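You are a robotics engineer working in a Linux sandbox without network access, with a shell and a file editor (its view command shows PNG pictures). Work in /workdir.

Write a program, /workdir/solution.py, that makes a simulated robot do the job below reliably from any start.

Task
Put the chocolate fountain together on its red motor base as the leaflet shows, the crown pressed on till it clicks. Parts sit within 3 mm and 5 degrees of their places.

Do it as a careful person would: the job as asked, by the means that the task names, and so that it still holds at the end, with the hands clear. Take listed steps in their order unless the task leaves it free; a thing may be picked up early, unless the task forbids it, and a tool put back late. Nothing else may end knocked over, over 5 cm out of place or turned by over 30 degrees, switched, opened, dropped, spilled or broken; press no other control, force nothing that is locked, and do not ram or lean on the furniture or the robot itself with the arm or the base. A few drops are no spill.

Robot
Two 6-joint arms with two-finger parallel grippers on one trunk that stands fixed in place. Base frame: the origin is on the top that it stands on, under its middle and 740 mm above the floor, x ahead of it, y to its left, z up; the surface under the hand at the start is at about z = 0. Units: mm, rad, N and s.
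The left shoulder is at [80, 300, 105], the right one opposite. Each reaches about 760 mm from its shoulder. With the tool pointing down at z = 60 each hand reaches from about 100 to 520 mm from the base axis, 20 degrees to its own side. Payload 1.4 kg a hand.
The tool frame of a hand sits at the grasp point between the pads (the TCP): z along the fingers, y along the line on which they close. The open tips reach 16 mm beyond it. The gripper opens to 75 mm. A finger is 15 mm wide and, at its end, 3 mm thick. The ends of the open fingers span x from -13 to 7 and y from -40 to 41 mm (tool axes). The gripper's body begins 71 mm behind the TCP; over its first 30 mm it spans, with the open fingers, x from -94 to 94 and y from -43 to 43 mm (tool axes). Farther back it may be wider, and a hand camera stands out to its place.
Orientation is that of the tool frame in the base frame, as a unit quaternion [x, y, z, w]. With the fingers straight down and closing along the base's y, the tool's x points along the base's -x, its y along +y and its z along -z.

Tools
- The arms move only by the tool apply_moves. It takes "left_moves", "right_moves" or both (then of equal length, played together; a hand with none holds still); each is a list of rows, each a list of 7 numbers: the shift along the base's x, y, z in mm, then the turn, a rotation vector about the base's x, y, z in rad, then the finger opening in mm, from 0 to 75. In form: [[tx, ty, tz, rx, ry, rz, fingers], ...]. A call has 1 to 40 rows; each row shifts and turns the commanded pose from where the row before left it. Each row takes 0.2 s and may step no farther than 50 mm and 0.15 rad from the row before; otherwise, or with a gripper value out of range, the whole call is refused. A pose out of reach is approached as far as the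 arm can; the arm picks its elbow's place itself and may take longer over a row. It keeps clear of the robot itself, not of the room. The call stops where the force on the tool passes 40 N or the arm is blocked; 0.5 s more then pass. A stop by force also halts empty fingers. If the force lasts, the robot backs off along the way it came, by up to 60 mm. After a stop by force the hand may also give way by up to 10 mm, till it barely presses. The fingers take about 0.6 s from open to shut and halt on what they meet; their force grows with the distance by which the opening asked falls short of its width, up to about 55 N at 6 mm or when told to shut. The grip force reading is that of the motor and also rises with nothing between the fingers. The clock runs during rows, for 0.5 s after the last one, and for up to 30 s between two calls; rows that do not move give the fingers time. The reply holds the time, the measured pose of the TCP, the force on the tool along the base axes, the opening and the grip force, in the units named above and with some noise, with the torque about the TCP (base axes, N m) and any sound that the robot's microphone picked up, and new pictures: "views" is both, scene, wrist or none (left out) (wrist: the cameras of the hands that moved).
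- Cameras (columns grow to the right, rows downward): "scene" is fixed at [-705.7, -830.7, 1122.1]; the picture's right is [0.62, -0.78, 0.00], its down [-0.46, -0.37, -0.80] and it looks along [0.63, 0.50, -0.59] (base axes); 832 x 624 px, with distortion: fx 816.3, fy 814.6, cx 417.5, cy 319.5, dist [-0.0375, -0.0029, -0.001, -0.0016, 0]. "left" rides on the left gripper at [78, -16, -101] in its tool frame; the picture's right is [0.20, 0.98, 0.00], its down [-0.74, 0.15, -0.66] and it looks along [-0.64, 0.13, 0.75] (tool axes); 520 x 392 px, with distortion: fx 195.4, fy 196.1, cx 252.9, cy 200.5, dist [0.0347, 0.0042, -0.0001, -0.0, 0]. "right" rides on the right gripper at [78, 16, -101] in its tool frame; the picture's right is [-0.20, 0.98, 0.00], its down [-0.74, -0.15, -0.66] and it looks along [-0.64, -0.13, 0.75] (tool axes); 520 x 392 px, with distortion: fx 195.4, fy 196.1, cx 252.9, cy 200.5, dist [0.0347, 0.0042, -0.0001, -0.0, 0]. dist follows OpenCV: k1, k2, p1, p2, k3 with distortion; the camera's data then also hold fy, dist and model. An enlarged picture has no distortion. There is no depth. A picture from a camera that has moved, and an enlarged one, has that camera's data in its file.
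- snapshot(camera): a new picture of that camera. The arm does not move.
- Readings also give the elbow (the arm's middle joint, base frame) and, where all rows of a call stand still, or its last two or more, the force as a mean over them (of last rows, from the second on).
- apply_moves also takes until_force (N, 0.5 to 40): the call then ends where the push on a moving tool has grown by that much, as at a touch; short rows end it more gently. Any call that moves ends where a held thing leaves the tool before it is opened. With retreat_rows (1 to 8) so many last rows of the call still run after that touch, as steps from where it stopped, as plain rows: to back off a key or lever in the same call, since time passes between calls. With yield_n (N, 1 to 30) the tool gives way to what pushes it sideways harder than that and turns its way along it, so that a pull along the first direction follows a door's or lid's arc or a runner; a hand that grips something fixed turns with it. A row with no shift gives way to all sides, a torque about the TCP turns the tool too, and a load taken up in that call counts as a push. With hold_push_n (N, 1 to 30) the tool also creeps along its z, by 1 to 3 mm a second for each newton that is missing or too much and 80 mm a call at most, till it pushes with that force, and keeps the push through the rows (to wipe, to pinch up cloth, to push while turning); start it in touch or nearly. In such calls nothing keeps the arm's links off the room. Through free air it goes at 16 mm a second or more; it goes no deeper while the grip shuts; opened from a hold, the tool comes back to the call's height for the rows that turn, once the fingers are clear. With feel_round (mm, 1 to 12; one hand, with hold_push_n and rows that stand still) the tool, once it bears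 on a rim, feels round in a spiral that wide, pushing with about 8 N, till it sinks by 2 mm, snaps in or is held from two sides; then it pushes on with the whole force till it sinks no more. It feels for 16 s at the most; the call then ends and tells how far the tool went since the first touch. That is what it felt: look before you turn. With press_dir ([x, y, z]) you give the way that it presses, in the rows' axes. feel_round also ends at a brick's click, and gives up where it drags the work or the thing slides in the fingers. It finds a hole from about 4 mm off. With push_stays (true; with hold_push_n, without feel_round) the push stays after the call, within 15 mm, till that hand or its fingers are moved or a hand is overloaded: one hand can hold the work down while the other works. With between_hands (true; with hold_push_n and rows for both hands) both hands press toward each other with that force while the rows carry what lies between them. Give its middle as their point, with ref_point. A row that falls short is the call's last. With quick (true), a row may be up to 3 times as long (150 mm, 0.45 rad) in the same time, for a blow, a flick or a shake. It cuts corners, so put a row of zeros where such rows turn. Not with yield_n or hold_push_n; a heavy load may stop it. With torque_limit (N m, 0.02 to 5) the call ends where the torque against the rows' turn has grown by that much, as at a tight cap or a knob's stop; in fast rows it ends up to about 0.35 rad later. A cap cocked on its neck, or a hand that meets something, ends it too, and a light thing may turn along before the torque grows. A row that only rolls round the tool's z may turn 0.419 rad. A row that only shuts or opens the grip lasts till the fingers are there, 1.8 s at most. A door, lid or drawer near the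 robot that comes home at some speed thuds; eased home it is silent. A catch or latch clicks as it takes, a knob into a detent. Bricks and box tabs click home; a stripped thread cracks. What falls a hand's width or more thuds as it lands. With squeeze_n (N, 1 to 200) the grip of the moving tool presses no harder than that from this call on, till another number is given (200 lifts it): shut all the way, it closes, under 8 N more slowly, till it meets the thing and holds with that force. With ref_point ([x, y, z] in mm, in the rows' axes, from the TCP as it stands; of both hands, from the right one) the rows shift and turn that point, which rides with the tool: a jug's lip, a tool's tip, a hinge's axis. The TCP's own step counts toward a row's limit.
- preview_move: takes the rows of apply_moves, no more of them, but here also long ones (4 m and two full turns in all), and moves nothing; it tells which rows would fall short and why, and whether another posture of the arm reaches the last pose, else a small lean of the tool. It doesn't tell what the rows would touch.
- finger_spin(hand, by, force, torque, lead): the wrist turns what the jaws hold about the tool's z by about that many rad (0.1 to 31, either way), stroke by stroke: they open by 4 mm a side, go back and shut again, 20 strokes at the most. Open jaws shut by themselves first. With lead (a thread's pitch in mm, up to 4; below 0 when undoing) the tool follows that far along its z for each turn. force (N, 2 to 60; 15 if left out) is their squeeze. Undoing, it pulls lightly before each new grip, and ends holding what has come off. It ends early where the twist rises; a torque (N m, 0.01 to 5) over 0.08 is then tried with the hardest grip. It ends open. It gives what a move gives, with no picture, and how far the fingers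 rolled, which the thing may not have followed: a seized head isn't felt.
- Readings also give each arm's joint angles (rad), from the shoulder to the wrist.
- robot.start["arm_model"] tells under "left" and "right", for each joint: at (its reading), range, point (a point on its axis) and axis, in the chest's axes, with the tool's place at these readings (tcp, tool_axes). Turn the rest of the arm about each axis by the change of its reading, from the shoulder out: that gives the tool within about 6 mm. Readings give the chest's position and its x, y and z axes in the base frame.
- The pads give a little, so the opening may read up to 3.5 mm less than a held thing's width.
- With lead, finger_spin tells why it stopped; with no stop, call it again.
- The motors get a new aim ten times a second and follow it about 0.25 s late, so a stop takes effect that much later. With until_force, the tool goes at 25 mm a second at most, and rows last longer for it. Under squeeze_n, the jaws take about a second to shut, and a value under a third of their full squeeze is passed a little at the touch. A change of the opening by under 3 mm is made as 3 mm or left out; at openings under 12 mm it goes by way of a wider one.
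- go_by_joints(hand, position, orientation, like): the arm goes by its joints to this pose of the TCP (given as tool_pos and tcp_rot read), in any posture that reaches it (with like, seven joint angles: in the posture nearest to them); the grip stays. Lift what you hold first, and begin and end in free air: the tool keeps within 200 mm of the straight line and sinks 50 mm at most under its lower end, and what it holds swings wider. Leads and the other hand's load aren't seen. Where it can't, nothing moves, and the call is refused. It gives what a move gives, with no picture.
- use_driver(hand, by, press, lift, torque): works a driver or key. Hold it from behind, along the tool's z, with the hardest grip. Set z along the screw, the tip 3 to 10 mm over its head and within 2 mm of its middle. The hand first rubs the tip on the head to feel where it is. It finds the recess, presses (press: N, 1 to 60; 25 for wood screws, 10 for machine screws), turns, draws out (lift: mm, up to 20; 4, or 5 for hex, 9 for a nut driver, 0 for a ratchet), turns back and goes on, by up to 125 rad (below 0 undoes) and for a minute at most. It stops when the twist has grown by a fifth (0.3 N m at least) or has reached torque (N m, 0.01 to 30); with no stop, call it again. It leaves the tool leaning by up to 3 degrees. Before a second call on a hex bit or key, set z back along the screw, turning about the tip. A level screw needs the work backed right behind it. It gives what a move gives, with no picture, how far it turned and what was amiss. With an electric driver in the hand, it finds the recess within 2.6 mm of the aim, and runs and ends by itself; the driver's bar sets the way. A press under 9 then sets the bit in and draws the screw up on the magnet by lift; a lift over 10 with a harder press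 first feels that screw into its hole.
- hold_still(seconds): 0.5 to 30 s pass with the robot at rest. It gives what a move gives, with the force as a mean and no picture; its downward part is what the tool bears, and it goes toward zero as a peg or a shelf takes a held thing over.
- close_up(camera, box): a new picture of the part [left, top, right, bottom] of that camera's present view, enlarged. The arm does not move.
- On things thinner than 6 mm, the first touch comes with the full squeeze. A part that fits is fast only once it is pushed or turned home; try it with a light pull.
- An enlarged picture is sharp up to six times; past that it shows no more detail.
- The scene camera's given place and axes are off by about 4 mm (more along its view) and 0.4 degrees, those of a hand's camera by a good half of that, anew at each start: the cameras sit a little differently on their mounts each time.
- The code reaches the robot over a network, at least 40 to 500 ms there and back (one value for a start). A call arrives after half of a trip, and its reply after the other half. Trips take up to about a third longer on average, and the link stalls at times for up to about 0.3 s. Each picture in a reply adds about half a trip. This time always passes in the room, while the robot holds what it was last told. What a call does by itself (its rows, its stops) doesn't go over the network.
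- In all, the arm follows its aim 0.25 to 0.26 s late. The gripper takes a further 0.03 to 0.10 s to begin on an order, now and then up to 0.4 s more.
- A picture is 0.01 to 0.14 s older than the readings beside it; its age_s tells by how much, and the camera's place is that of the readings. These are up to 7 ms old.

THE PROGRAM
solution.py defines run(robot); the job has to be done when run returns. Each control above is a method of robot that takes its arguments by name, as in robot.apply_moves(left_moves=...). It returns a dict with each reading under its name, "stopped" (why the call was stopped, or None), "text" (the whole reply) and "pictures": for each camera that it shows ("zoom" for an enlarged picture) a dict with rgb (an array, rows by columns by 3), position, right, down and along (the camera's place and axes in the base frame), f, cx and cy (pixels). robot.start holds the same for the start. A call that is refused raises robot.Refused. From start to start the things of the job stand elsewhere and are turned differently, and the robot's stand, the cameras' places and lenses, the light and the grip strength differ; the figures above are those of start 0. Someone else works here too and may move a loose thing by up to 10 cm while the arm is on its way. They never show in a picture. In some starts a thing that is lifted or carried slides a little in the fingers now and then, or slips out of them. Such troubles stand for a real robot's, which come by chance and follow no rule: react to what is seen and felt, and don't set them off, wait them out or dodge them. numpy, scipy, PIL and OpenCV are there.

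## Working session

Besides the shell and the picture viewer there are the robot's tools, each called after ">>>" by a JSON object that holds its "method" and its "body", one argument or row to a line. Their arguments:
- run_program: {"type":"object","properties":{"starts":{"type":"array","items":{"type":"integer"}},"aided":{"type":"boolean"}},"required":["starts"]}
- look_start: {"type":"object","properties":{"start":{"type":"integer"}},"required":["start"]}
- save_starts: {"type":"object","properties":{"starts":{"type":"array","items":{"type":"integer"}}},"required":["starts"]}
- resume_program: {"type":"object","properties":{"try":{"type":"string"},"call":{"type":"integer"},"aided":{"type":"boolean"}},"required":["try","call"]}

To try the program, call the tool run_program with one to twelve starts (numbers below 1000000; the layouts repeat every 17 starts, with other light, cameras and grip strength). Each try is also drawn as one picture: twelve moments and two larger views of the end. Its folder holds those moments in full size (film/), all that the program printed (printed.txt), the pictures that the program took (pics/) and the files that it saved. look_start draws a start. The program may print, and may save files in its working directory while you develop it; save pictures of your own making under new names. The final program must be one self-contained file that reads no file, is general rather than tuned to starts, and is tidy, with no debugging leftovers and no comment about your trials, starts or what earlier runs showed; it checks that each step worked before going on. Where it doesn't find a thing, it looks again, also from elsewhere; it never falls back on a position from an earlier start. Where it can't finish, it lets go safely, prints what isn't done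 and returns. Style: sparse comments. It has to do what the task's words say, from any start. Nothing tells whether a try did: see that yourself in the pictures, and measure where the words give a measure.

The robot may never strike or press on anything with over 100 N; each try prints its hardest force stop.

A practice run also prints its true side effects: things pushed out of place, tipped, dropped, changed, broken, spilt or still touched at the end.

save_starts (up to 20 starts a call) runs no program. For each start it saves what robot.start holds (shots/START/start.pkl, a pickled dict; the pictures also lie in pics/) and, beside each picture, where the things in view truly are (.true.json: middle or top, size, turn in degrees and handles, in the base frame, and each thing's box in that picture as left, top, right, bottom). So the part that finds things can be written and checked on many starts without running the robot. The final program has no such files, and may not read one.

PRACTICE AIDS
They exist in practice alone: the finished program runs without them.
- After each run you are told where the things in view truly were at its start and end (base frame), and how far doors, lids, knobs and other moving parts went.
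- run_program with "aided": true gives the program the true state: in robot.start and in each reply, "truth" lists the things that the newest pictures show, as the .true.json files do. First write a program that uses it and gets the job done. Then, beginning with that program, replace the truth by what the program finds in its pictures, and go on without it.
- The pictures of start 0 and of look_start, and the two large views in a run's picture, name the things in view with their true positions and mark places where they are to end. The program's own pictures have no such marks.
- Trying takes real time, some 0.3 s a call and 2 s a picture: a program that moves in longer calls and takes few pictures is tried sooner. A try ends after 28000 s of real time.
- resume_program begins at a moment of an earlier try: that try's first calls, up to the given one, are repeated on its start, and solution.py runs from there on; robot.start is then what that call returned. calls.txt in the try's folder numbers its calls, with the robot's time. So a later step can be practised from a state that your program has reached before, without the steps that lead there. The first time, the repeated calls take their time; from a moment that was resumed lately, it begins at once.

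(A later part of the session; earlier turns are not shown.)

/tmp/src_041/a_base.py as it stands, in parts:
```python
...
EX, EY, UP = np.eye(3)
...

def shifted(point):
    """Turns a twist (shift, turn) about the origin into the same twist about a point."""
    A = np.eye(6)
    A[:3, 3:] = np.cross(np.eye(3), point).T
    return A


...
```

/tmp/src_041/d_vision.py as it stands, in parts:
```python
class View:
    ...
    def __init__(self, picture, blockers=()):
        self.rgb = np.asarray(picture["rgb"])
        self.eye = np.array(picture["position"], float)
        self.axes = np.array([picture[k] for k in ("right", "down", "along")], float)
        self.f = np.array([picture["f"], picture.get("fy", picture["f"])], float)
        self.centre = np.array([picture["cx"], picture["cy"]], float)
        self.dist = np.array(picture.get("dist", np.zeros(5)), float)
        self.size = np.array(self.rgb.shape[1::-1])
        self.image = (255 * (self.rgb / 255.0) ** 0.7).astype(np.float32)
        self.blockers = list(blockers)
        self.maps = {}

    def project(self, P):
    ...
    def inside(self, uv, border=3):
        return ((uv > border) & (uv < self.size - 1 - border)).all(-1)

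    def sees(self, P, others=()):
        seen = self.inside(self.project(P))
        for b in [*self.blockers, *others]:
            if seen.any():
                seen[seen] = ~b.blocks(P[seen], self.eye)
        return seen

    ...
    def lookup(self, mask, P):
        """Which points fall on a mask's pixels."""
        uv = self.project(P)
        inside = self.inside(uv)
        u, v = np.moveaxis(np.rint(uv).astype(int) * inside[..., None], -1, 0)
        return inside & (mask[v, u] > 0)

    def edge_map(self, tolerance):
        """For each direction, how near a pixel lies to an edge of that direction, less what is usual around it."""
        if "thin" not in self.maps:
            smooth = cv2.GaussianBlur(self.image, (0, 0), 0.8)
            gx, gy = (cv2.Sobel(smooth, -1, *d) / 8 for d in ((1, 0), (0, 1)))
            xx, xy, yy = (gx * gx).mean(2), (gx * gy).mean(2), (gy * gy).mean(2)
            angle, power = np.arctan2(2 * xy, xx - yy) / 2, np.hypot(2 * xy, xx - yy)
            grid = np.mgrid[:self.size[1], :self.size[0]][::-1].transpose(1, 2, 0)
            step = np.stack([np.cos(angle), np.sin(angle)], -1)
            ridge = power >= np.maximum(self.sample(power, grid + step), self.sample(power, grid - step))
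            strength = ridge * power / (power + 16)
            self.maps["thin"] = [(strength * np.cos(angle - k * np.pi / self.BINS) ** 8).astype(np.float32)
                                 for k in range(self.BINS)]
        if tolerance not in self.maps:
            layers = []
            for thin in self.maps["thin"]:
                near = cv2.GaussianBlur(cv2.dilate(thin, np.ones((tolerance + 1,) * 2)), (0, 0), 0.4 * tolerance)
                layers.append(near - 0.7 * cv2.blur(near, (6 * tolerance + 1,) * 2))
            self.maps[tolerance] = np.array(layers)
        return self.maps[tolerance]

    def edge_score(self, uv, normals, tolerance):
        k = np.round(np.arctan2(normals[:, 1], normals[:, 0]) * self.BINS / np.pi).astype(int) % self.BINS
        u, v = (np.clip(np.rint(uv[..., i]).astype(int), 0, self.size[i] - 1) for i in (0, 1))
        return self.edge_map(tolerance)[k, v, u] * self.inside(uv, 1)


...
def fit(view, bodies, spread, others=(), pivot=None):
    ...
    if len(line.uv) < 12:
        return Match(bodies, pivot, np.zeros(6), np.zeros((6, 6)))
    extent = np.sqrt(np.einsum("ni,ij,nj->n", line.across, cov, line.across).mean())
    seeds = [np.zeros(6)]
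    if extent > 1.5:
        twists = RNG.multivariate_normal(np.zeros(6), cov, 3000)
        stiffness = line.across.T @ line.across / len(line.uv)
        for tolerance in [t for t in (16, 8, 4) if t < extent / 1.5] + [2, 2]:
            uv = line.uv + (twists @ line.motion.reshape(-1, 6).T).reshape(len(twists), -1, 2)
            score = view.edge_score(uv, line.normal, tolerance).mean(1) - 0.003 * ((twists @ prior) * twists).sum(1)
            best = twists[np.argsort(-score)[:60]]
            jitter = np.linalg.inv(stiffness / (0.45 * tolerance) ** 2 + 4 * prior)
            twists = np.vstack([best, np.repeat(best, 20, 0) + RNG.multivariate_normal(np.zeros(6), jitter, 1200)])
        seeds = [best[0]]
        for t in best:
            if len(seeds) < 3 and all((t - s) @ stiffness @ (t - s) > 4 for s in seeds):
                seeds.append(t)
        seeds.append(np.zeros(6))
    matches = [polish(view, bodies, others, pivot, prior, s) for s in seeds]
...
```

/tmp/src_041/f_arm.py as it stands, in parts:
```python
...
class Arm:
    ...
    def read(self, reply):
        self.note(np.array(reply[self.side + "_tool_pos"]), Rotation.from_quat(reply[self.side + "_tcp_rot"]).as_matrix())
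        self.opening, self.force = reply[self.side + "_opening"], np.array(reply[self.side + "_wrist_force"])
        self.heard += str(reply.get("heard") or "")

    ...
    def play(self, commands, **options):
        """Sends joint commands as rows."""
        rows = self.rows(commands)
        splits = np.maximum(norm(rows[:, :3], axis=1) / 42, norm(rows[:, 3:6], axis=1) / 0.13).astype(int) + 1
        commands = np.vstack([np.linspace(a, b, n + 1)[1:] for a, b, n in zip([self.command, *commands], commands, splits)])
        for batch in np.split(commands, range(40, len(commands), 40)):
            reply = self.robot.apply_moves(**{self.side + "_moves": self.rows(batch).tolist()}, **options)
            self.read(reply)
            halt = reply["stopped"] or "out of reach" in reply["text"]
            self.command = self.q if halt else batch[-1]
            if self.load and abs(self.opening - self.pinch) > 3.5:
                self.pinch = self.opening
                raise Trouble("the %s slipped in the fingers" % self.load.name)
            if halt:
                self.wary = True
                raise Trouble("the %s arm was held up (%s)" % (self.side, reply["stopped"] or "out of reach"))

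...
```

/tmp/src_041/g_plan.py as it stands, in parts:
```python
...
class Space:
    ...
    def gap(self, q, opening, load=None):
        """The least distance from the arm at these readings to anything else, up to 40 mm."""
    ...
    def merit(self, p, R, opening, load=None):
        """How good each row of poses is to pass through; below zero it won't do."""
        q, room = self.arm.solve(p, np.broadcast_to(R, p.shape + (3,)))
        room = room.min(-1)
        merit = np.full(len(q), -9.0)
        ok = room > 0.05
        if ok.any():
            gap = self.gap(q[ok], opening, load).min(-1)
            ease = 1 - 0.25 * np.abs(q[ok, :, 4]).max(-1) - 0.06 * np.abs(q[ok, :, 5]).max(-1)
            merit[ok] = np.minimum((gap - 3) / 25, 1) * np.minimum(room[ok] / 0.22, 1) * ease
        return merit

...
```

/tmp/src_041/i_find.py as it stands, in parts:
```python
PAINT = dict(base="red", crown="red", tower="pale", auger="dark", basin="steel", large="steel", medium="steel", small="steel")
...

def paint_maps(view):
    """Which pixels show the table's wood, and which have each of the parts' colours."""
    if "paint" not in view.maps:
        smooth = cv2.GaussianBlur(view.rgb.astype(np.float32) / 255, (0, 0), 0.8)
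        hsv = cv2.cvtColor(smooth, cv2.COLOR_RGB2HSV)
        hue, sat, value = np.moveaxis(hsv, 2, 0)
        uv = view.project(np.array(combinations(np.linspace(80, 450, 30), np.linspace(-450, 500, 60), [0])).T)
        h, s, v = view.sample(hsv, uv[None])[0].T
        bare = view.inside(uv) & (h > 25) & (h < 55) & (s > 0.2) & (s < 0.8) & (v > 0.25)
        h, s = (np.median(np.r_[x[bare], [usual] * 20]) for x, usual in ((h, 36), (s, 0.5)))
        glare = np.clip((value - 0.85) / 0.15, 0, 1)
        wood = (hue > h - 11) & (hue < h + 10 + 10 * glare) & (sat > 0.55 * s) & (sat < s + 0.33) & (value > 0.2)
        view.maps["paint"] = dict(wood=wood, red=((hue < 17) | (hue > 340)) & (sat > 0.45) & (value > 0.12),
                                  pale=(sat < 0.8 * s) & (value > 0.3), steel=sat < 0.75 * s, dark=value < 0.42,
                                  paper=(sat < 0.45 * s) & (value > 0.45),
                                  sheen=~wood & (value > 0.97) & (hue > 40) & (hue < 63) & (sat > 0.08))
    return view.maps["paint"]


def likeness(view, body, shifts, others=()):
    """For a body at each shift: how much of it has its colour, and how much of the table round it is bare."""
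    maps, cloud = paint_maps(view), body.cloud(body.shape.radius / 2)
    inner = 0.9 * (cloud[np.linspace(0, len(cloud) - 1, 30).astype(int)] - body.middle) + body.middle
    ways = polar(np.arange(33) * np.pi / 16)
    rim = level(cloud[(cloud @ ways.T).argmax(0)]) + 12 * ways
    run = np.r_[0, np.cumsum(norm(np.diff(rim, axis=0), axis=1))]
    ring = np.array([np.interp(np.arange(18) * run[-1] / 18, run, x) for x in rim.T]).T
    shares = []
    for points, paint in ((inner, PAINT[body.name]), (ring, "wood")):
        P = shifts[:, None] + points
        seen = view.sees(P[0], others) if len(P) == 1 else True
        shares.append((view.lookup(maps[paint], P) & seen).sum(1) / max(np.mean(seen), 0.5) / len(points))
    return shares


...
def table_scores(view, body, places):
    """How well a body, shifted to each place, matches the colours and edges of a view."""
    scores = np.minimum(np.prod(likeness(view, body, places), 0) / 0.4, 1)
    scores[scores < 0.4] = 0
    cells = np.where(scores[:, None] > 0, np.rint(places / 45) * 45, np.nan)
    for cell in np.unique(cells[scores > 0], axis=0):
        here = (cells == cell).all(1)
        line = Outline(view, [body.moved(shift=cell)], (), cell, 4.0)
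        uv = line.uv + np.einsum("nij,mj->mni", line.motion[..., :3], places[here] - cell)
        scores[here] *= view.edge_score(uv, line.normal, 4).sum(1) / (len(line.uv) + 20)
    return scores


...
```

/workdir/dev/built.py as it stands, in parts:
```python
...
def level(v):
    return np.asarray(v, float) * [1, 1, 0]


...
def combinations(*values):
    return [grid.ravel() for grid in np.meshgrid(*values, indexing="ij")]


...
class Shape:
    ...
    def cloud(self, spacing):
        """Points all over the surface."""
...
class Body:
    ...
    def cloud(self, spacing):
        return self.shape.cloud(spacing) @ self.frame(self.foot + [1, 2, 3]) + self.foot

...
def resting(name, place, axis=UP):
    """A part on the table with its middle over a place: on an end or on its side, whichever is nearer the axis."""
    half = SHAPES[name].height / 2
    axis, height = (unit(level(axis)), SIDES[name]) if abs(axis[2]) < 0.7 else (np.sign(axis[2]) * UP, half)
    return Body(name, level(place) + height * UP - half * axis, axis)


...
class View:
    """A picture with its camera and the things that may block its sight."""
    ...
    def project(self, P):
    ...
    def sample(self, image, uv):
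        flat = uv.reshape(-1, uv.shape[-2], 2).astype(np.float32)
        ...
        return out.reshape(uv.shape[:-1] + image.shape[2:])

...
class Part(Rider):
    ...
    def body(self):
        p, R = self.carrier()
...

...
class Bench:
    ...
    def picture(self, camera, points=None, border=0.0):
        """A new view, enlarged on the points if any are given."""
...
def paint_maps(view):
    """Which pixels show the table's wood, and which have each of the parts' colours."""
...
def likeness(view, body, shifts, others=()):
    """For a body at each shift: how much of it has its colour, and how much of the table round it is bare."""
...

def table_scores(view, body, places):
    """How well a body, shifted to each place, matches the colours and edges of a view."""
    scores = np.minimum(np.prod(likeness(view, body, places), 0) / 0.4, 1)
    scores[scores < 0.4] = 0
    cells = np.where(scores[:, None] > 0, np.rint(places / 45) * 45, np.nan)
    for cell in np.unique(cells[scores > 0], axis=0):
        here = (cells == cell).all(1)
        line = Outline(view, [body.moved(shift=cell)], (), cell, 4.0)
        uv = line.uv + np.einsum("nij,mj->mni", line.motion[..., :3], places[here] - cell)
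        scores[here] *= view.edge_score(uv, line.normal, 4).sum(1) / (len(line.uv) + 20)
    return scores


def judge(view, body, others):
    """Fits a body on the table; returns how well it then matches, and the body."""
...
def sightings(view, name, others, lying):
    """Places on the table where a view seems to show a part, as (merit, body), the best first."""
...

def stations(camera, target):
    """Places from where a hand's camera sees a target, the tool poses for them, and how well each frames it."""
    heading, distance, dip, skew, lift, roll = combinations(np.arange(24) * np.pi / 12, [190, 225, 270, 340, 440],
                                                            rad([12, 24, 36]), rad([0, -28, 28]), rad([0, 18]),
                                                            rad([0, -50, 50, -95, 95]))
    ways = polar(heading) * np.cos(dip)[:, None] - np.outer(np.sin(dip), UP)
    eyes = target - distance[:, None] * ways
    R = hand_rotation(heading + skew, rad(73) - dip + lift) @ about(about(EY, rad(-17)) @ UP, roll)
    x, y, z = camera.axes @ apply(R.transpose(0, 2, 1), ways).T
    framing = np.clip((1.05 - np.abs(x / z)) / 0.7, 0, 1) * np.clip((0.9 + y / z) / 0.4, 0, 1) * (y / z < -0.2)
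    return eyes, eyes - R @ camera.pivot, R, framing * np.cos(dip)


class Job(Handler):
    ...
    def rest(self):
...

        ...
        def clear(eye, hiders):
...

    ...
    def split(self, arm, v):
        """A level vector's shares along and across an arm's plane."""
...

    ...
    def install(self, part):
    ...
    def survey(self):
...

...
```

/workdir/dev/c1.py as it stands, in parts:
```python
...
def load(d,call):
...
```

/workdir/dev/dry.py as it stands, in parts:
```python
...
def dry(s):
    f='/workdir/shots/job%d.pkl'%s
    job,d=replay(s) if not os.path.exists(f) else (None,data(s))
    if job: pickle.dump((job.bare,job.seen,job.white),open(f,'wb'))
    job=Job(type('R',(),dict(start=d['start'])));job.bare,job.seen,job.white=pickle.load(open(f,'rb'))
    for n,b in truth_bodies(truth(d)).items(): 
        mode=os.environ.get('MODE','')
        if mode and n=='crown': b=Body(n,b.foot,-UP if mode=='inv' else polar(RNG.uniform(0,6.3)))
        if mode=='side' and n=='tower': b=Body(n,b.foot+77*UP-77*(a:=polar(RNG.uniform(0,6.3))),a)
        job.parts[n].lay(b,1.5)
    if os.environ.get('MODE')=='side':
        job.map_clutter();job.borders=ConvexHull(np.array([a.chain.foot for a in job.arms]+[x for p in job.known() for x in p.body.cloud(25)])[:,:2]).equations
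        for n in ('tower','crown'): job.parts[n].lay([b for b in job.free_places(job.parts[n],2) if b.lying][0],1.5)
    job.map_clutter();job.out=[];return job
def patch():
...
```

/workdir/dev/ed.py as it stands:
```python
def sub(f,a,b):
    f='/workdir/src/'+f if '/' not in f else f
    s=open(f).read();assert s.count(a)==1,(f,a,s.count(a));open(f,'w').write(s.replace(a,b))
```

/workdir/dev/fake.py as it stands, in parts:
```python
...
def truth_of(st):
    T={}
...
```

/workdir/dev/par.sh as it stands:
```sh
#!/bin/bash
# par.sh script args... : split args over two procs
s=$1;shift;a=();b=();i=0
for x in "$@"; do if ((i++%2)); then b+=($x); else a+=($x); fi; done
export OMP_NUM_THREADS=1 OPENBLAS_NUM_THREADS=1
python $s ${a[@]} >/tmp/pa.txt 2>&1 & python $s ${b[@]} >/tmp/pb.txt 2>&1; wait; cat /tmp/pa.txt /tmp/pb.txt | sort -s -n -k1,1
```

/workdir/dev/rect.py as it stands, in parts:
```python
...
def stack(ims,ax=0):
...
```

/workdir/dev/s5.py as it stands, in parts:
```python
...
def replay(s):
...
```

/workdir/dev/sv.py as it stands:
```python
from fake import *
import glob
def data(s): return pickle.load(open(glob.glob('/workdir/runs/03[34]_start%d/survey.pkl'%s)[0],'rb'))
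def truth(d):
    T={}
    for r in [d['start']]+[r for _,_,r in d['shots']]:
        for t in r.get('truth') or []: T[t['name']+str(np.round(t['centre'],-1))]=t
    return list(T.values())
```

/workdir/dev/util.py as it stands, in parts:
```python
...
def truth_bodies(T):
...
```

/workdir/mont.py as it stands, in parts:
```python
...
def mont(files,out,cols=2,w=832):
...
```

```bash
cd /workdir/dev; cat s5.py; cat load.py; cat > mem.py <<'E'
from dry import *
import tracemalloc,resource
peaks={}
def spy(cls,name):
    f=cls[name] if isinstance(cls,dict) else getattr(cls,name)
    def g(*a,**k):
        base,p0=tracemalloc.get_traced_memory();tracemalloc.reset_peak();r=f(*a,**k)
        p=tracemalloc.get_traced_memory()[1];o=peaks.get(name,(0,0));peaks[name]=(max(o[0],p-base>>20),max(o[1],p>>20));return r
    cls.__setitem__(name,g) if isinstance(cls,dict) else setattr(cls,name,g)
print('import',resource.getrusage(0).ru_maxrss>>10)
tracemalloc.start()
for c,n in ((G,'fit'),(G,'table_scores'),(G,'polish'),(Job,'chart'),(Job,'map_clutter'),(Space,'merit'),(Space,'route'),(G,'stations')): spy(c,n)
s=int(sys.argv[1]);t0=time.time()
replay(s);print('survey',peaks,resource.getrusage(0).ru_maxrss>>10,'%.0fs'%(time.time()-t0));peaks.clear();t0=time.time()
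job=dry(s);patch();job.survey();job.rest()
for n in STEPS: job.install(job.parts[n])
print('plan',peaks,resource.getrusage(0).ru_maxrss>>10,'%.0fs'%(time.time()-t0))
E
OMP_NUM_THREADS=1 python mem.py 20
```

```text
from sv import *
def replay(s):
    d=data(s);job=Job(type('R',(),dict(start=d['start'])))
    def outlooks(yaws,stance):
        S=d['shots']
        if len(yaws)>3: return
        for k in (0,3,2,1,6,5,4):
            n,q,r=S[k]
            for a,x in zip(job.arms,q): a.note(*a.chain.forward(x))
            cam=job.scene if n=='scene' else job.arms[n=='right'].camera
            yield cam,job.settle(cam,cam.read(d['zoom']['pictures']['zoom'] if n=='scene' else r['pictures'][n]))
            job.hist.append(len(job.known()))
        for a in job.arms: a.note(*pose(d['start'],a.side))
        yield job.scene,job.settle(job.scene,job.scene.read(d['start']['pictures']['scene']))
        job.hist.append(len(job.known()))
    job.outlooks=outlooks;job.hist=[]
    _rev=job.review;job.rev=[]
    def rev(c,v): job.rev.append(_rev(c,v));return job.rev[-1]
    job.review=rev
    job.find(list(job.parts.values()),True)
    return job,d
if __name__=='__main__':
  for s in [int(a) for a in sys.argv[1:]]:
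    t0=time.time();job,d=replay(s);T=truth_bodies(truth(d))
    print(s,job.hist,''.join(str(int(r)) for r in job.rev),' '.join('%s %s'%(n[:4],'%.0f%s'%(norm(p.body.middle-T[n].middle),'!'*int(p.body.axis@T[n].axis<.99)) if p.guess else 'NONE') for n,p in job.parts.items()),len(job.clutter),'%.0fs'%(time.time()-t0),flush=True)
    im=np.dstack([job.heights*.9]*3).astype(np.uint8);im[(job.heights==0)&(job.bare>0)]=(0,70,0)
    px=lambda P:np.rint((P[:,1::-1]-[-850,-60])/5).astype(int)
    for t in truth(d):
        if t['name'] in NAMES: continue
        c=np.array(t['centre']);g=np.array([(1,1,0),(1,-1,0),(-1,-1,0),(-1,1,0)])*t['size']/2@about(UP,rad(t['yaw'])).T+c
        cv2.polylines(im,[px(g)],True,(255,0,0))
    for p in job.known():
        for u in px(p.body.cloud(8)): im[u[1],u[0]]=(0,160,255)
    Image.fromarray(im[::-1,::-1]).save('/workdir/pics/map%d.png'%s)
import glob,os
def lib(pattern='[a-y]_*.py'):
    g={'__name__':'lib'}
    for f in sorted(glob.glob('/workdir/src/'+pattern)):
        exec(compile(open(f).read(),f,'exec'),g)
    return g
import 90
survey {'table_scores': (92, 242), 'polish': (4, 251), 'fit': (47, 251), 'chart': (35, 274), 'map_clutter': (2, 244)} 462 75s
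plan {'map_clutter': (2, 46), 'merit': (1109, 1149), 'route': (15, 55), 'stations': (2, 40)} 1428 16s
```

```bash
cd /workdir; grep -v " None" runs/044_start34/log.txt | head -50 | cut -c1-150; ls runs/044_start34/pics | head -50 | tr '\n' ' '
```

```text
find  call 2 t3
      pic1 call5 scene tower True 0.73 n169 s1 [-4.3 -5.2  5.3]
      pic1 call5 scene large True 0.75 n199 s0 [-1.2 -1.2  2. ]
      pic1 call5 scene medium True 0.70 n147 s0 [0.5 0.3 0.2]
      pic1 call5 scene auger True 0.62 n63 s0 [ 2.7  2.9 -2.2]
      pic2 call7 left large* True 0.80 n282 s2 [  1.6 -17.6   3. ]
      pic2 call7 left large True 0.79 n203 s1 [0.5 0.1 0.1]
      pic2 call7 left medium True 0.82 n79 s0 [ 0.2 -0.  -0.2]
      pic2 call7 left base True 0.81 n130 s0 [ 0.1 -0.  -1.1]
      pic2 call7 left small True 0.66 n90 s0 [-0.6  0.2 -0.2]
      pic3 call8 scene large* True 0.73 n512 s0 [-0.4 -0.3  0.4]
      pic3 call8 scene large True 0.74 n198 s0 [-0.7 -0.7  0.8]
      pic3 call8 scene medium True 0.71 n149 s0 [-0.2 -0.1  0.2]
      pic3 call8 scene tower True 0.76 n124 s0 [-0.3 -0.4  0.4]
      pic3 call8 scene auger True 0.71 n41 s0 [ 3.4  3.6 -2.8]
      pic3 call8 scene crown True 0.62 n98 s0 [-0.7 -0.4 -0.4]
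      pic4 call10 left base* True 0.66 n375 s6 [-4.7 -1.6 -5.4]
      pic4 call10 left base True 0.79 n143 s1 [-0.4  0.1 -0.2]
      pic4 call10 left small True 0.74 n112 s1 [0.9 0.1 0.1]
      pic4 call10 left auger True 0.49 n78 s0 [-0.1 -0.7  0.4]
      pic4 call10 left crown True 0.62 n54 s0 [-0.2 -0.5  0.5]
      pic5 call12 left auger True 0.45 n78 s2 [-0.1  0.8 -3.7]
      pic6 call15 right large* True 0.67 n577 s9 [-14.1   4.9   8.4]
      pic6 call15 right large True 0.74 n230 s4 [-1.2 -0.9  0.2]
      pic6 call15 right base True 0.58 n72 s1 [ 0.   0.2 -1.1]
      pic6 call15 right small True 0.73 n111 s0 [ 0.1  0.1 -0.2]
      pic6 call15 right tower True 0.63 n117 s0 [-0.4 -0.2  0.1]
      pic6 call15 right auger True 0.53 n49 s0 [ 1.9  2.1 -1. ]
      pic7 call16 scene large* True 0.69 n724 s0 [ 0.1  0.1 -0.2]
      pic7 call16 scene large True 0.76 n223 s0 [-0.7 -0.7  0.7]
      pic7 call16 scene base True 0.60 n76 s0 [ 0.5  0.9 -0.5]
      pic7 call16 scene medium True 0.64 n158 s0 [-0.3 -0.1  0.2]
      pic7 call16 scene tower True 0.75 n169 s0 [-0.5 -0.6  0.5]
      pic7 call16 scene crown True 0.62 n98 s0 [ 0.4  0.2 -0.3]
      pic8 call18 right medium* True 0.60 n487 s4 [-3.  -7.4 -1.7]
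      pic8 call18 right medium True 0.68 n114 s0 [-0.3 -0.1 -0. ]
      pic8 call18 right base True 0.54 n134 s0 [-0.2 -0.  -0.2]
      pic8 call18 right small True 0.70 n118 s1 [ 0.6  0.1 -0.2]
      pic8 call18 right crown False 0.47 n72 s0 [-0.  -0.1 -0.6]
      pic8 call18 right auger True 0.60 n51 s0 [ 1.2  1.8 -0.6]
      pic9 call20 right crown True 0.61 n99 s1 [-0.1 -2.2 -1.5]
      pic10 call22 scene large* True 0.71 n675 s0 [0. 0. 0.]
      pic10 call22 scene large True 0.76 n195 s0 [-0.6 -0.5  0.6]
      pic10 call22 scene medium True 0.73 n158 s0 [-0.1 -0.   0.1]
      pic10 call22 scene tower True 0.74 n169 s0 [-0.5 -0.7  0.5]
      pic10 call22 scene crown True 0.63 n98 s0 [ 0.4  0.2 -0.3]
      pic10 call22 scene auger True 0.57 n55 s0 [ 3.3  3.4 -2.7]
      pic11 call24 left large* True 0.75 n545 s2 [-1.  -0.4  0.1]
      pic11 call24 left large True 0.79 n173 s0 [-0.2  0.3  0.2]
      pic11 call24 left base True 0.68 n66 s0 [-0.1  0.  -0. ]
000_left.json 000_left.png 000_right.json 000_right.png 000_scene.json 000_scene.png 006_zoom.json 006_zoom.png 009_left.json 009_left.png 010_zoom.json 010_zoom.png 013_left.json 013_left.png 016_left.json 016_left.png 021_right.json 021_right.png 022_zoom.json 022_zoom.png 025_right.json 025_right.png 028_right.json 028_right.png 030_zoom.json 030_zoom.png 034_left.json 034_left.png 035_zoom.json 035_zoom.png 038_left.json 038_left.png 040_left.json 040_left.png 043_left.json 043_left.png 045_left.json 045_left.png 049_right.json 049_right.png 050_zoom.json 050_zoom.png 053_right.json 053_right.png 056_right.json 056_right.png 058_right.json 058_right.png 060_right.json 060_right.png 
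```

```bash
cd /workdir; python - <<'E'
from mont import mont
d='runs/044_start34/pics/'
mont([d+f+'.png' for f in ('006_zoom','009_left','013_left','016_left','040_left','043_left')],'pics/a.png',3,560)
E
grep -n "basin" runs/044_start3[458]/log.txt | head -8 | cut -c1-150
```

```text
runs/044_start34/log.txt:96:SAVED basin call 46
runs/044_start34/log.txt:97:install basin call 46 t763
runs/044_start34/log.txt:98:search basin call 46 t763
runs/044_start34/log.txt:197:NOTE TROUBLE the basin is nowhere to be seen call 88
runs/044_start34/log.txt:199:search basin call 88 t885
runs/044_start34/log.txt:298:NOTE TROUBLE the basin is nowhere to be seen call 130
runs/044_start34/log.txt:300:search basin call 130 t1012
runs/044_start34/log.txt:399:NOTE TROUBLE the basin is nowhere to be seen call 172
```

View /workdir/pics/a.png

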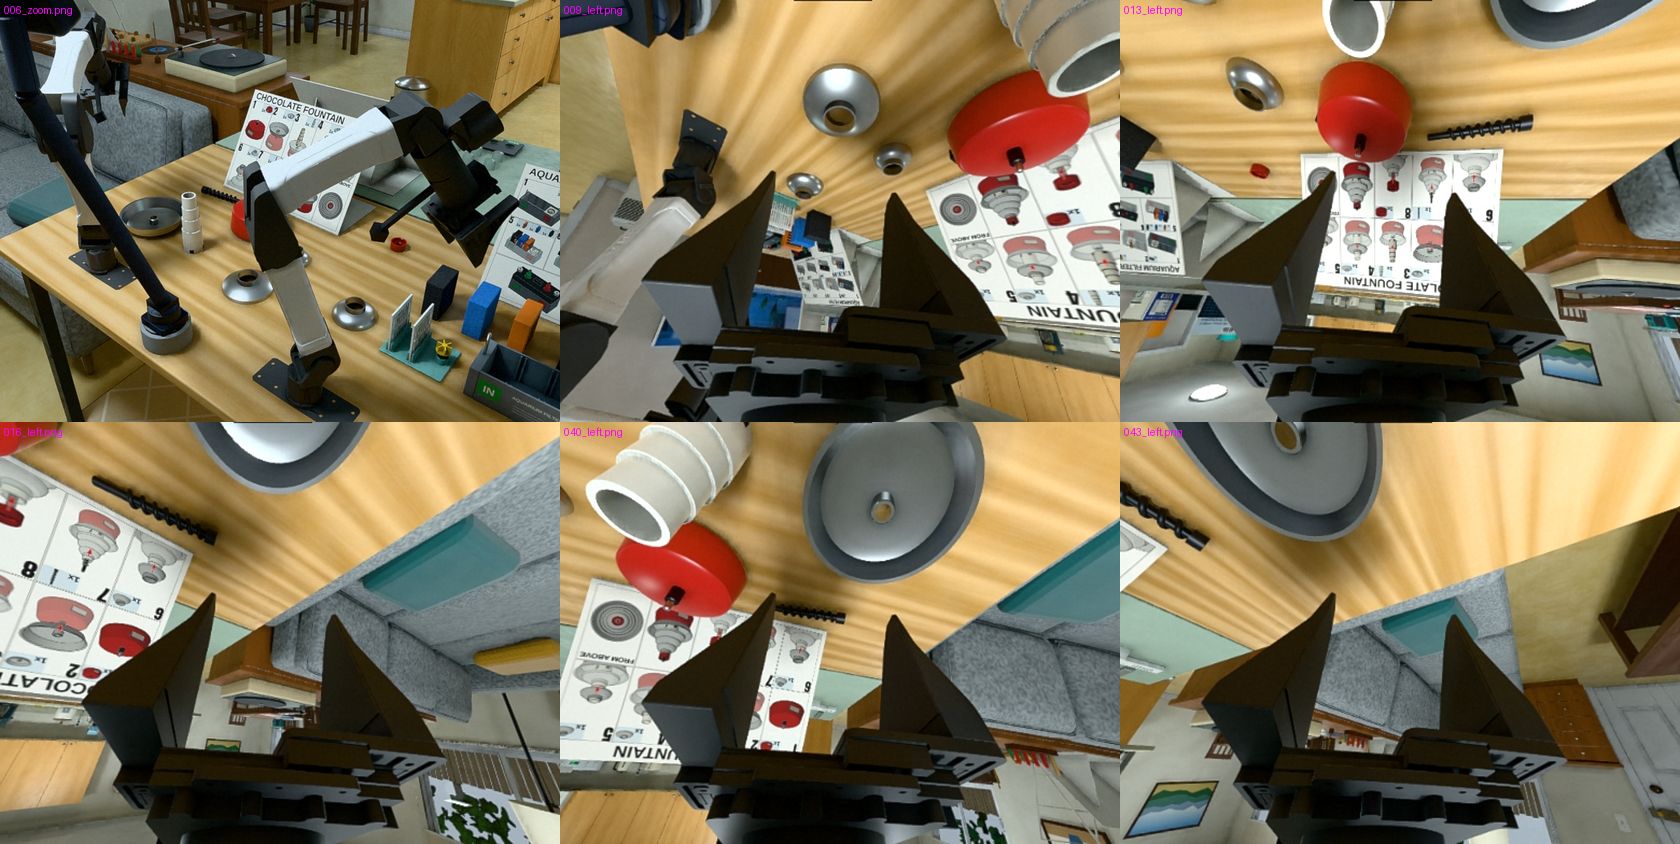

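```bash
cd /workdir/dev; cat > c5.py <<'E'
from util import *
def ld(f):
    j=json.load(open(f+'.json'));j['rgb']=np.array(Image.open(f+'.png').convert('RGB'));return View(j)
for run,xy,files in (('044_start34',(263,355),('006_zoom','040_left')),('044_start35',(188,643),('006_zoom',)),('044_start38',(326,415),('006_zoom',)),('044_start36',(218,485),('006_zoom',))):
  for f in files:
    v=ld('/workdir/runs/%s/pics/%s'%(run,f));b=resting('basin',np.r_[xy,0.])
    m=fit(v,[b],[12,12,8,.01,.01,.01]);b=m.bodies[0]
    maps=paint_maps(v);mid=b.middle
    pl=np.array(combinations(np.arange(-10,11,5),np.arange(-10,11,5),[0])).T+level(b.foot)
    print(run,f,'fit %.2f'%m.score,m.count,b.foot,'likeness',likeness(v,b,np.zeros((1,3))),'judge %.2f'%judge(v,b,[])[0],'table %.2f'%table_scores(v,resting('basin',0*UP),pl).max(),[(round(float(m),2),x.foot.round()[:2].tolist()) for m,x in sightings(v,'basin',[],False)])
    hsv=cv2.cvtColor(cv2.GaussianBlur(v.rgb.astype(np.float32)/255,(0,0),.8),cv2.COLOR_RGB2HSV)
    s=v.sample(hsv,v.project(b.cloud(15))[None])[0];print('   basin hsv pct',np.percentile(s,[25,50,75],axis=0).round(2).tolist(),'wood',np.median(hsv[maps['wood']],0))
E
python c5.py
```

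```text
044_start34 006_zoom fit 0.64 354 [255.06 369.96   8.95] likeness [array([0.83]), array([0.22])] judge 0.28 table 0.19 [(0.32, [574.0, 13.0]), (0.28, [262.0, 380.0]), (0.28, [647.0, 14.0]), (0.23, [223.0, -16.0])]
   basin hsv pct [[44.78, 0.1, 0.25], [120.07, 0.13, 0.3], [156.28, 0.48, 0.38]] wood [41.08  0.49  0.62]
044_start34 040_left fit 0.85 432 [265.22 356.24   1.63] likeness [array([0.97]), array([0.23])] judge 0.39 table 0.08 [(0.39, [265.0, 356.0]), (0.34, [536.0, 322.0]), (0.23, [467.0, 649.0]), (0.21, [421.0, 649.0])]
   basin hsv pct [[119.95, 0.06, 0.35], [152.84, 0.07, 0.41], [180.16, 0.11, 0.46]] wood [37.79  0.51  0.8 ]
044_start35 006_zoom fit 0.55 385 [188.25 644.22  -1.51] likeness [array([0.97]), array([0.28])] judge 0.31 table 0.26 [(0.37, [596.0, 159.0]), (0.31, [188.0, 643.0]), (0.27, [589.0, 493.0]), (0.26, [363.0, 210.0])]
   basin hsv pct [[197.63, 0.06, 0.5], [204.58, 0.08, 0.56], [209.97, 0.11, 0.97]] wood [35.92  0.46  0.78]
044_start38 006_zoom fit 0.87 449 [321.88 410.78  -6.42] likeness [array([0.93]), array([0.61])] judge 0.87 table 0.52 [(0.85, [319.0, 414.0]), (0.29, [564.0, 291.0]), (0.26, [298.0, -236.0]), (0.25, [621.0, 293.0])]
   basin hsv pct [[39.27, 0.13, 0.48], [208.88, 0.14, 0.58], [210.48, 0.22, 0.62]] wood [36.74  0.43  0.74]
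044_start36 006_zoom fit 0.58 422 [211.22 493.12  -1.74] likeness [array([0.83]), array([0.39])] judge 0.45 table 0.30 [(0.44, [210.0, 492.0]), (0.34, [517.0, 726.0]), (0.31, [417.0, 727.0]), (0.27, [368.0, 726.0])]
   basin hsv pct [[35.27, 0.1, 0.23], [39.06, 0.19, 0.43], [195.31, 0.43, 0.57]] wood [36.39  0.53  0.71]
```

```bash
cd /workdir/dev; python - <<'E'
from ed import sub
sub('a_base.py','''def shifted(point):''','''def batches(array, size):
    return np.split(array, range(size, len(array), size))


def shifted(point):''')
sub('f_arm.py','np.split(commands, range(40, len(commands), 40))','batches(commands, 40)')
sub('g_plan.py','''            gap = self.gap(q[ok], opening, load).min(-1)
''','''            gap = np.concatenate([self.gap(some, opening, load).min(-1) for some in batches(q[ok], 100)])
''')
sub('i_find.py','''    for points, paint in ((inner, PAINT[body.name]), (ring, "wood")):
        P = shifts[:, None] + points
        seen = view.sees(P[0], others) if len(P) == 1 else True
        shares.append((view.lookup(maps[paint], P) & seen).sum(1) / max(np.mean(seen), 0.5) / len(points))
''','''    for layers, paint in (([inner], PAINT[body.name]), ([ring, ring + cloud[:, 2].max() * UP], "wood")):
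        seen = np.array([view.sees(shifts[0] + P, others) if len(shifts) == 1 else [True] for P in layers])
        hits = view.lookup(maps[paint], shifts[:, None, None] + np.array(layers)) & seen
        shares.append(hits.any(1).mean(1) / max(seen.any(0).mean(), 0.5))
''')
sub('i_find.py','''    scores = np.minimum(np.prod(likeness(view, body, places), 0) / 0.4, 1)
''','''    scores = np.concatenate([np.prod(likeness(view, body, some), 0) for some in batches(places, 2000)])
    scores = np.minimum(scores / 0.4, 1)
''')
s=open('../src/d_vision.py').read()
a=s.index('    def edge_map(self');b=s.index('    def edge_score')
s=s[:a]+'''    @functools.lru_cache(2)
    def ridges(self):
        """The strength and direction of the edges, thinned to one pixel."""
        smooth = cv2.GaussianBlur(self.image, (0, 0), 0.8)
        gx, gy = (cv2.Sobel(smooth, -1, *d) / 8 for d in ((1, 0), (0, 1)))
        xx, xy, yy = (gx * gx).mean(2), (gx * gy).mean(2), (gy * gy).mean(2)
        angle, power = np.arctan2(2 * xy, xx - yy) / 2, np.hypot(2 * xy, xx - yy)
        grid = np.indices(angle.shape, np.float32)[::-1].transpose(1, 2, 0)
        step = np.stack([np.cos(angle), np.sin(angle)], -1)
        ridge = power >= np.maximum(self.sample(power, grid + step), self.sample(power, grid - step))
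        return ridge * power / (power + 16), angle

    @functools.lru_cache(12)
    def edge_map(self, tolerance):
        """For each direction, how near a pixel lies to an edge of that direction, less what is usual around it."""
        (strength, angle), layers = self.ridges(), []
        for k in range(self.BINS):
            thin = strength * np.square(np.square(np.square(np.cos(angle - k * np.pi / self.BINS))))
            near = cv2.GaussianBlur(cv2.dilate(thin, np.ones((tolerance + 1,) * 2)), (0, 0), 0.4 * tolerance)
            layers.append(np.rint(100 * near - 70 * cv2.blur(near, (6 * tolerance + 1,) * 2)).astype(np.int8))
        return np.array(layers)

'''+s[b:]
s=s.replace("return self.edge_map(tolerance)[k, v, u] * self.inside(uv, 1)","return self.edge_map(tolerance)[k, v, u] * self.inside(uv, 1) / 100")
s=s.replace("        self.maps = {}\n","")
s=s.replace('''            uv = line.uv + (twists @ line.motion.reshape(-1, 6).T).reshape(len(twists), -1, 2)
            score = view.edge_score(uv, line.normal, tolerance).mean(1) - 0.003 * ((twists @ prior) * twists).sum(1)
''','''            moves = ((some @ line.motion.reshape(-1, 6).T).reshape(len(some), -1, 2) for some in batches(twists, 300))
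            score = np.concatenate([view.edge_score(line.uv + move, line.normal, tolerance).mean(1) for move in moves])
            score -= 0.003 * ((twists @ prior) * twists).sum(1)
''')
s=s.replace("        self.image = (255 * (self.rgb / 255.0) ** 0.7).astype(np.float32)\n","        self.image = (255 * (np.arange(256) / 255) ** 0.7).astype(np.float32)[self.rgb]\n")
open('../src/d_vision.py','w').write(s)
s=open('../src/i_find.py').read()
a=s.index('def paint_maps');b=s.index('def likeness')
s=s[:a]+'''@functools.lru_cache(12)
def paint_maps(view):
    """Which pixels show the table's wood, and which have each of the parts' colours."""
    hsv = cv2.cvtColor(cv2.GaussianBlur(view.rgb.astype(np.float32) / 255, (0, 0), 0.8), cv2.COLOR_RGB2HSV)
    hue, sat, value = np.moveaxis(hsv, 2, 0)
    uv = view.project(np.array(combinations(np.linspace(80, 450, 30), np.linspace(-450, 500, 60), [0])).T)
    h, s, v = view.sample(hsv, uv[None])[0].T
    bare = view.inside(uv) & (h > 25) & (h < 55) & (s > 0.2) & (s < 0.8) & (v > 0.25)
    h, s = (np.median(np.r_[x[bare], [usual] * 20]) for x, usual in ((h, 36), (s, 0.5)))
    glare = np.clip((value - 0.85) / 0.15, 0, 1)
    wood = (hue > h - 11) & (hue < h + 10 + 10 * glare) & (sat > 0.55 * s) & (sat < s + 0.33) & (value > 0.2)
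    return dict(wood=wood, red=((hue < 17) | (hue > 340)) & (sat > 0.45) & (value > 0.12),
                pale=(sat < 0.8 * s) & (value > 0.3), steel=sat < 0.75 * s, dark=value < 0.42,
                paper=(sat < 0.45 * s) & (value > 0.45),
                sheen=~wood & (value > 0.97) & (hue > 40) & (hue < 63) & (sat > 0.08))


'''+s[b:]
open('../src/i_find.py','w').write(s)
E
grep -n "maps\b" ../src/*.py | head -20; python c5.py; OMP_NUM_THREADS=1 python mem.py 20; python -c "
import pickle;d=pickle.load(open('/workdir/shots/0/start.pkl','rb'));print(type(d['pictures']['scene']['rgb']),d['pictures']['scene']['rgb'].dtype)"
```

```text
../src/i_find.py:7:def paint_maps(view):
../src/i_find.py:25:    maps, cloud = paint_maps(view), body.cloud(body.shape.radius / 2)
../src/i_find.py:34:        hits = view.lookup(maps[paint], shifts[:, None, None] + np.array(layers)) & seen
../src/i_find.py:45:        return view.lookup(paint_maps(view)["dark"], body.foot + np.outer(height, body.axis) + np.outer(offset, side)).mean()
../src/i_find.py:83:    near = cv2.dilate(paint_maps(view)[PAINT[name]].astype(np.uint8), np.ones((9, 9)))
../src/j_survey.py:2:    """Finds the parts and maps what else stands on the table."""
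../src/j_survey.py:77:        """Looks round until the parts are found; the first time it also maps the whole table."""
../src/j_survey.py:113:        maps = paint_maps(view)
../src/j_survey.py:114:        covered = np.zeros(maps["wood"].shape, np.uint8)
../src/j_survey.py:120:        seen &= ~view.lookup(maps["sheen"], TABLE)
../src/j_survey.py:121:        self.bare += seen & view.lookup(cv2.erode(np.uint8(maps["wood"]), np.ones((2, 2))), TABLE)
../src/j_survey.py:122:        self.white += seen & view.lookup(maps["paper"], TABLE)
044_start34 006_zoom fit 0.64 354 [255.06 369.96   8.95] likeness [array([0.83]), array([0.67])] judge 0.64 table 0.40 [(0.63, [262.0, 380.0]), (0.32, [574.0, 13.0]), (0.23, [648.0, 14.0]), (0.23, [223.0, -16.0])]
   basin hsv pct [[44.78, 0.1, 0.25], [120.07, 0.13, 0.3], [156.28, 0.48, 0.38]] wood [41.08  0.49  0.62]
044_start34 040_left fit 0.85 432 [265.22 356.24   1.63] likeness [array([0.97]), array([1.])] judge 0.85 table 0.45 [(0.85, [265.0, 356.0]), (0.33, [528.0, 322.0]), (0.23, [467.0, 649.0]), (0.21, [421.0, 649.0])]
   basin hsv pct [[119.95, 0.06, 0.35], [152.84, 0.07, 0.41], [180.16, 0.11, 0.46]] wood [37.79  0.51  0.8 ]
044_start35 006_zoom fit 0.55 385 [188.25 644.22  -1.51] likeness [array([0.97]), array([0.61])] judge 0.55 table 0.33 [(0.55, [188.0, 643.0]), (0.38, [597.0, 160.0]), (0.28, [589.0, 493.0]), (0.25, [587.0, 443.0])]
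   basin hsv pct [[197.63, 0.06, 0.5], [204.58, 0.08, 0.56], [209.97, 0.11, 0.97]] wood [35.92  0.46  0.78]
044_start38 006_zoom fit 0.87 449 [321.88 410.78  -6.42] likeness [array([0.93]), array([1.])] judge 0.87 table 0.52 [(0.85, [319.0, 414.0]), (0.27, [617.0, 294.0]), (0.27, [513.0, 259.0]), (0.25, [1.0, 14.0])]
   basin hsv pct [[39.27, 0.13, 0.48], [208.88, 0.14, 0.58], [210.48, 0.22, 0.62]] wood [36.74  0.43  0.74]
044_start36 006_zoom fit 0.58 422 [211.27 493.18  -1.8 ] likeness [array([0.83]), array([0.61])] judge 0.58 table 0.34 [(0.58, [210.0, 491.0]), (0.35, [416.0, 726.0]), (0.34, [517.0, 726.0]), (0.23, [-1.0, 57.0])]
   basin hsv pct [[35.23, 0.1, 0.23], [39.06, 0.19, 0.43], [195.43, 0.43, 0.57]] wood [36.39  0.53  0.71]
import 90
survey {'table_scores': (51, 84), 'polish': (4, 90), 'fit': (9, 90), 'chart': (35, 124), 'map_clutter': (2, 94)} 247 82s
plan {'map_clutter': (2, 117), 'merit': (69, 180), 'route': (15, 126), 'stations': (2, 110)} 297 14s
<class 'numpy.ndarray'> uint8
```

>>> {"method": "save_starts", "body": {
  "starts": [34,35,36,37,38,39,40,41,44,50]
}}

```text
shots/34: start.pkl, pics/000_scene.true.json, pics/000_right.true.json, pics/000_left.true.json
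shots/35: start.pkl, pics/000_scene.true.json, pics/000_right.true.json, pics/000_left.true.json
shots/36: start.pkl, pics/000_scene.true.json, pics/000_right.true.json, pics/000_left.true.json
shots/37: start.pkl, pics/000_scene.true.json, pics/000_right.true.json, pics/000_left.true.json
shots/38: start.pkl, pics/000_scene.true.json, pics/000_right.true.json, pics/000_left.true.json
shots/39: start.pkl, pics/000_scene.true.json, pics/000_right.true.json, pics/000_left.true.json
shots/40: start.pkl, pics/000_scene.true.json, pics/000_right.true.json, pics/000_left.true.json
shots/41: start.pkl, pics/000_scene.true.json, pics/000_right.true.json, pics/000_left.true.json
shots/44: start.pkl, pics/000_scene.true.json, pics/000_right.true.json, pics/000_left.true.json
shots/50: start.pkl, pics/000_scene.true.json, pics/000_right.true.json, pics/000_left.true.json
```

```bash
cd /workdir/dev; python - <<'E'
from ed import sub
sub('d_vision.py','np.asarray(picture["rgb"])','np.asarray(picture["rgb"], np.uint8)')
E
cat > rp.py <<'E'
from fake import *
import glob,os
class End(Exception): pass
class Rep:
    def __init__(s,d):
        s.n=int(d.split('start')[1]);s.start=pickle.load(open('/workdir/shots/%d/start.pkl'%s.n,'rb'))
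        fs=sorted(glob.glob(d+'/pics/*.json'),key=lambda f:int(f.split('/')[-1].split('_')[0]))[3:]
        s.fs=[f[:-5] for f in fs][:24];s.k=0
    def get(s,kind):
        if not s.fs or not s.fs[0].endswith(kind): raise End
        f=s.fs.pop(0);s.k+=1;j=json.load(open(f+'.json'));j['rgb']=np.array(Image.open(f+'.png').convert('RGB'));return {'pictures':{kind:j}}
    def snapshot(s,camera): return s.get(camera)
    def close_up(s,camera,box): return s.get('zoom')
def run(d):
    r=Rep(d);job=Job(r);T=truth_bodies(truth_of(r.n));log={n:[] for n in SHAPES};t0=time.time();false={n:0 for n in SHAPES}
    _id=job.identify
    def ident(part,views,clues,fallen):
        b=_id(part,views,clues,fallen);t=T.get(part.name)
        ok=lambda x:t is not None and norm(x.middle-t.middle)<30 and x.axis@t.axis>.9
        log[part.name]=[r.k if b else '-',max([sum(v) for x,v in clues if ok(x)],default=-9)];false[part.name]=max([false[part.name]]+[sum(v) for x,v in clues if not ok(x)]);return b
    job.identify=ident
    try: job.survey()
    except End: pass
    print(r.n,'pics',r.k,' '.join('%s@%s:%.2f%s%s'%(n[:3],*log[n],'/%.2f'%false[n] if false[n]>.05 else '',' WRONG' if p.guess and n in T and (norm(p.body.middle-T[n].middle)>15 or p.body.axis@T[n].axis<.9) else '') for n,p in job.parts.items()),'%.0fs'%(time.time()-t0),flush=True)
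if __name__=='__main__':
    Arm.follow=nofollow
    for a in sys.argv[1:]: run(glob.glob('/workdir/runs/*'+a)[-1] if '_' in a else sorted(glob.glob('/workdir/runs/044_start'+a))[0])
E
./par.sh rp.py 34 35 36 37 38 39 40 41 44 50; ./par.sh s5.py $(seq 17 33)
```

```text
34 pics 9 bas@2:0.31 bas@3:0.47 tow@1:0.27 lar@1:0.28 med@1:0.25 sma@2:0.20 aug@1:-9.00/0.26 WRONG cro@3:0.33 32s
35 pics 9 bas@5:0.32 bas@5:0.30 tow@1:0.22/0.10 lar@1:0.37 med@3:0.44 sma@1:0.22 aug@3:0.58 cro@1:0.24 43s
36 pics 16 bas@1:0.21/0.09 bas@14:0.39 tow@2:0.23 lar@1:0.35 med@2:0.31 sma@6:0.31 aug@1:0.26 cro@4:0.37 43s
37 pics 9 bas@1:0.37 bas@1:0.42 tow@1:0.22 lar@2:0.70 med@1:0.30 sma@1:0.21 aug@1:0.30 cro@1:0.27 18s
38 pics 9 bas@1:0.27 bas@1:0.40 tow@3:0.34/0.09 lar@2:0.28/0.06 med@3:0.19/0.21 WRONG sma@3:0.23/0.11 aug@1:0.38 cro@1:0.25 36s
39 pics 9 bas@1:0.35 bas@3:0.45 tow@1:0.30/0.09 lar@1:0.40 med@1:0.41/0.12 sma@1:0.39 aug@1:0.25/0.09 cro@1:0.27 24s
40 pics 9 bas@1:0.34 bas@3:0.41 tow@1:0.26 lar@1:0.26 med@1:0.23 sma@1:0.23 aug@1:0.35 cro@2:0.31 20s
41 pics 9 bas@2:0.22 bas@1:0.32 tow@1:0.33 lar@1:0.33 med@1:0.31 sma@1:0.27 aug@3:0.58 cro@1:0.20 45s
44 pics 9 bas@3:0.30 bas@1:0.32 tow@3:0.48/0.09 lar@6:0.52 med@1:0.24 sma@6:0.22 aug@1:0.43 cro@6:0.23 35s
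50 pics 9 bas@1:0.33 bas@3:0.37 tow@4:0.29 lar@1:0.35 med@1:0.32 sma@1:0.26 aug@1:0.37 cro@1:0.21 27s
17 [8, 8, 8, 8, 8, 8, 8, 8] 01111111 base 3 basi 2 towe 2 larg 2 medi 4 smal 3 auge 4 crow 5 11460 16s
18 [6, 7, 7, 7, 8, 8, 8, 8] 01111101 base 11 basi 12 towe 12 larg 10 medi 8 smal 10 auge 12 crow 12 11027 24s
19 [5, 6, 6, 7, 7, 7, 7, 8] 01111101 base 11 basi 10 towe 11 larg 11 medi 12 smal 12 auge 5! crow 12 11522 45s
20 [6, 6, 6, 7, 8, 8, 8, 8] 01101111 base 2 basi 2 towe 2 larg 3 medi 4 smal 4 auge 2 crow 5 11763 30s
21 [5, 7, 7, 7, 7, 8, 8, 8] 01111111 base 9 basi 9 towe 9 larg 9 medi 9 smal 8 auge 10 crow 8 12877 29s
22 [7, 7, 7, 8, 8, 8, 8, 8] 01111101 base 1 basi 2 towe 2 larg 2 medi 3 smal 3 auge 2 crow 2 11965 23s
23 [8, 8, 8, 8, 8, 8, 8, 8] 01111101 base 1 basi 1 towe 2 larg 1 medi 2 smal 3 auge 1 crow 2 11691 15s
24 [7, 7, 7, 7, 8, 8, 8, 8] 01101111 base 7 basi 7 towe 8 larg 8 medi 7 smal 9 auge 7 crow 8 12506 21s
25 [6, 8, 8, 8, 8, 8, 8, 8] 01111101 base 10 basi 12 towe 10 larg 7 medi 7 smal 8 auge 11 crow 8 13043 25s
26 [7, 8, 8, 8, 8, 8, 8, 8] 01111111 base 7 basi 7 towe 5 larg 4 medi 4 smal 5 auge 7 crow 4 13147 18s
27 [7, 7, 7, 7, 7, 7, 7, 8] 01111111 base 2 basi 1 towe 4 larg 3 medi 4 smal 3 auge 2 crow 4 12035 27s
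28 [6, 7, 7, 8, 8, 8, 8, 8] 01101111 base 4 basi 4 towe 4 larg 3 medi 2 smal 2 auge 5 crow 3 12929 32s
29 [4, 7, 8, 8, 8, 8, 8, 8] 01111101 base 6 basi 5 towe 9 larg 7 medi 8 smal 8 auge 4 crow 6 11985 29s
30 [7, 7, 7, 7, 7, 7, 7, 8] 01101111 base 5 basi 6 towe 6 larg 6 medi 4 smal 4 auge 7 crow 4 14164 23s
31 [7, 7, 7, 7, 7, 7, 7, 7] 01111101 base 3 basi NONE towe 3 larg 3 medi 4 smal 4 auge 1 crow 4 12686 21s
32 [5, 7, 8, 8, 8, 8, 8, 8] 01111101 base 2 basi 3 towe 1 larg 1 medi 1 smal 2 auge 2 crow 1 10381 18s
33 [8, 8, 8, 8, 8, 8, 8, 8] 01101111 base 7 basi 7 towe 7 larg 8 medi 7 smal 7 auge 7 crow 8 12281 15s
```

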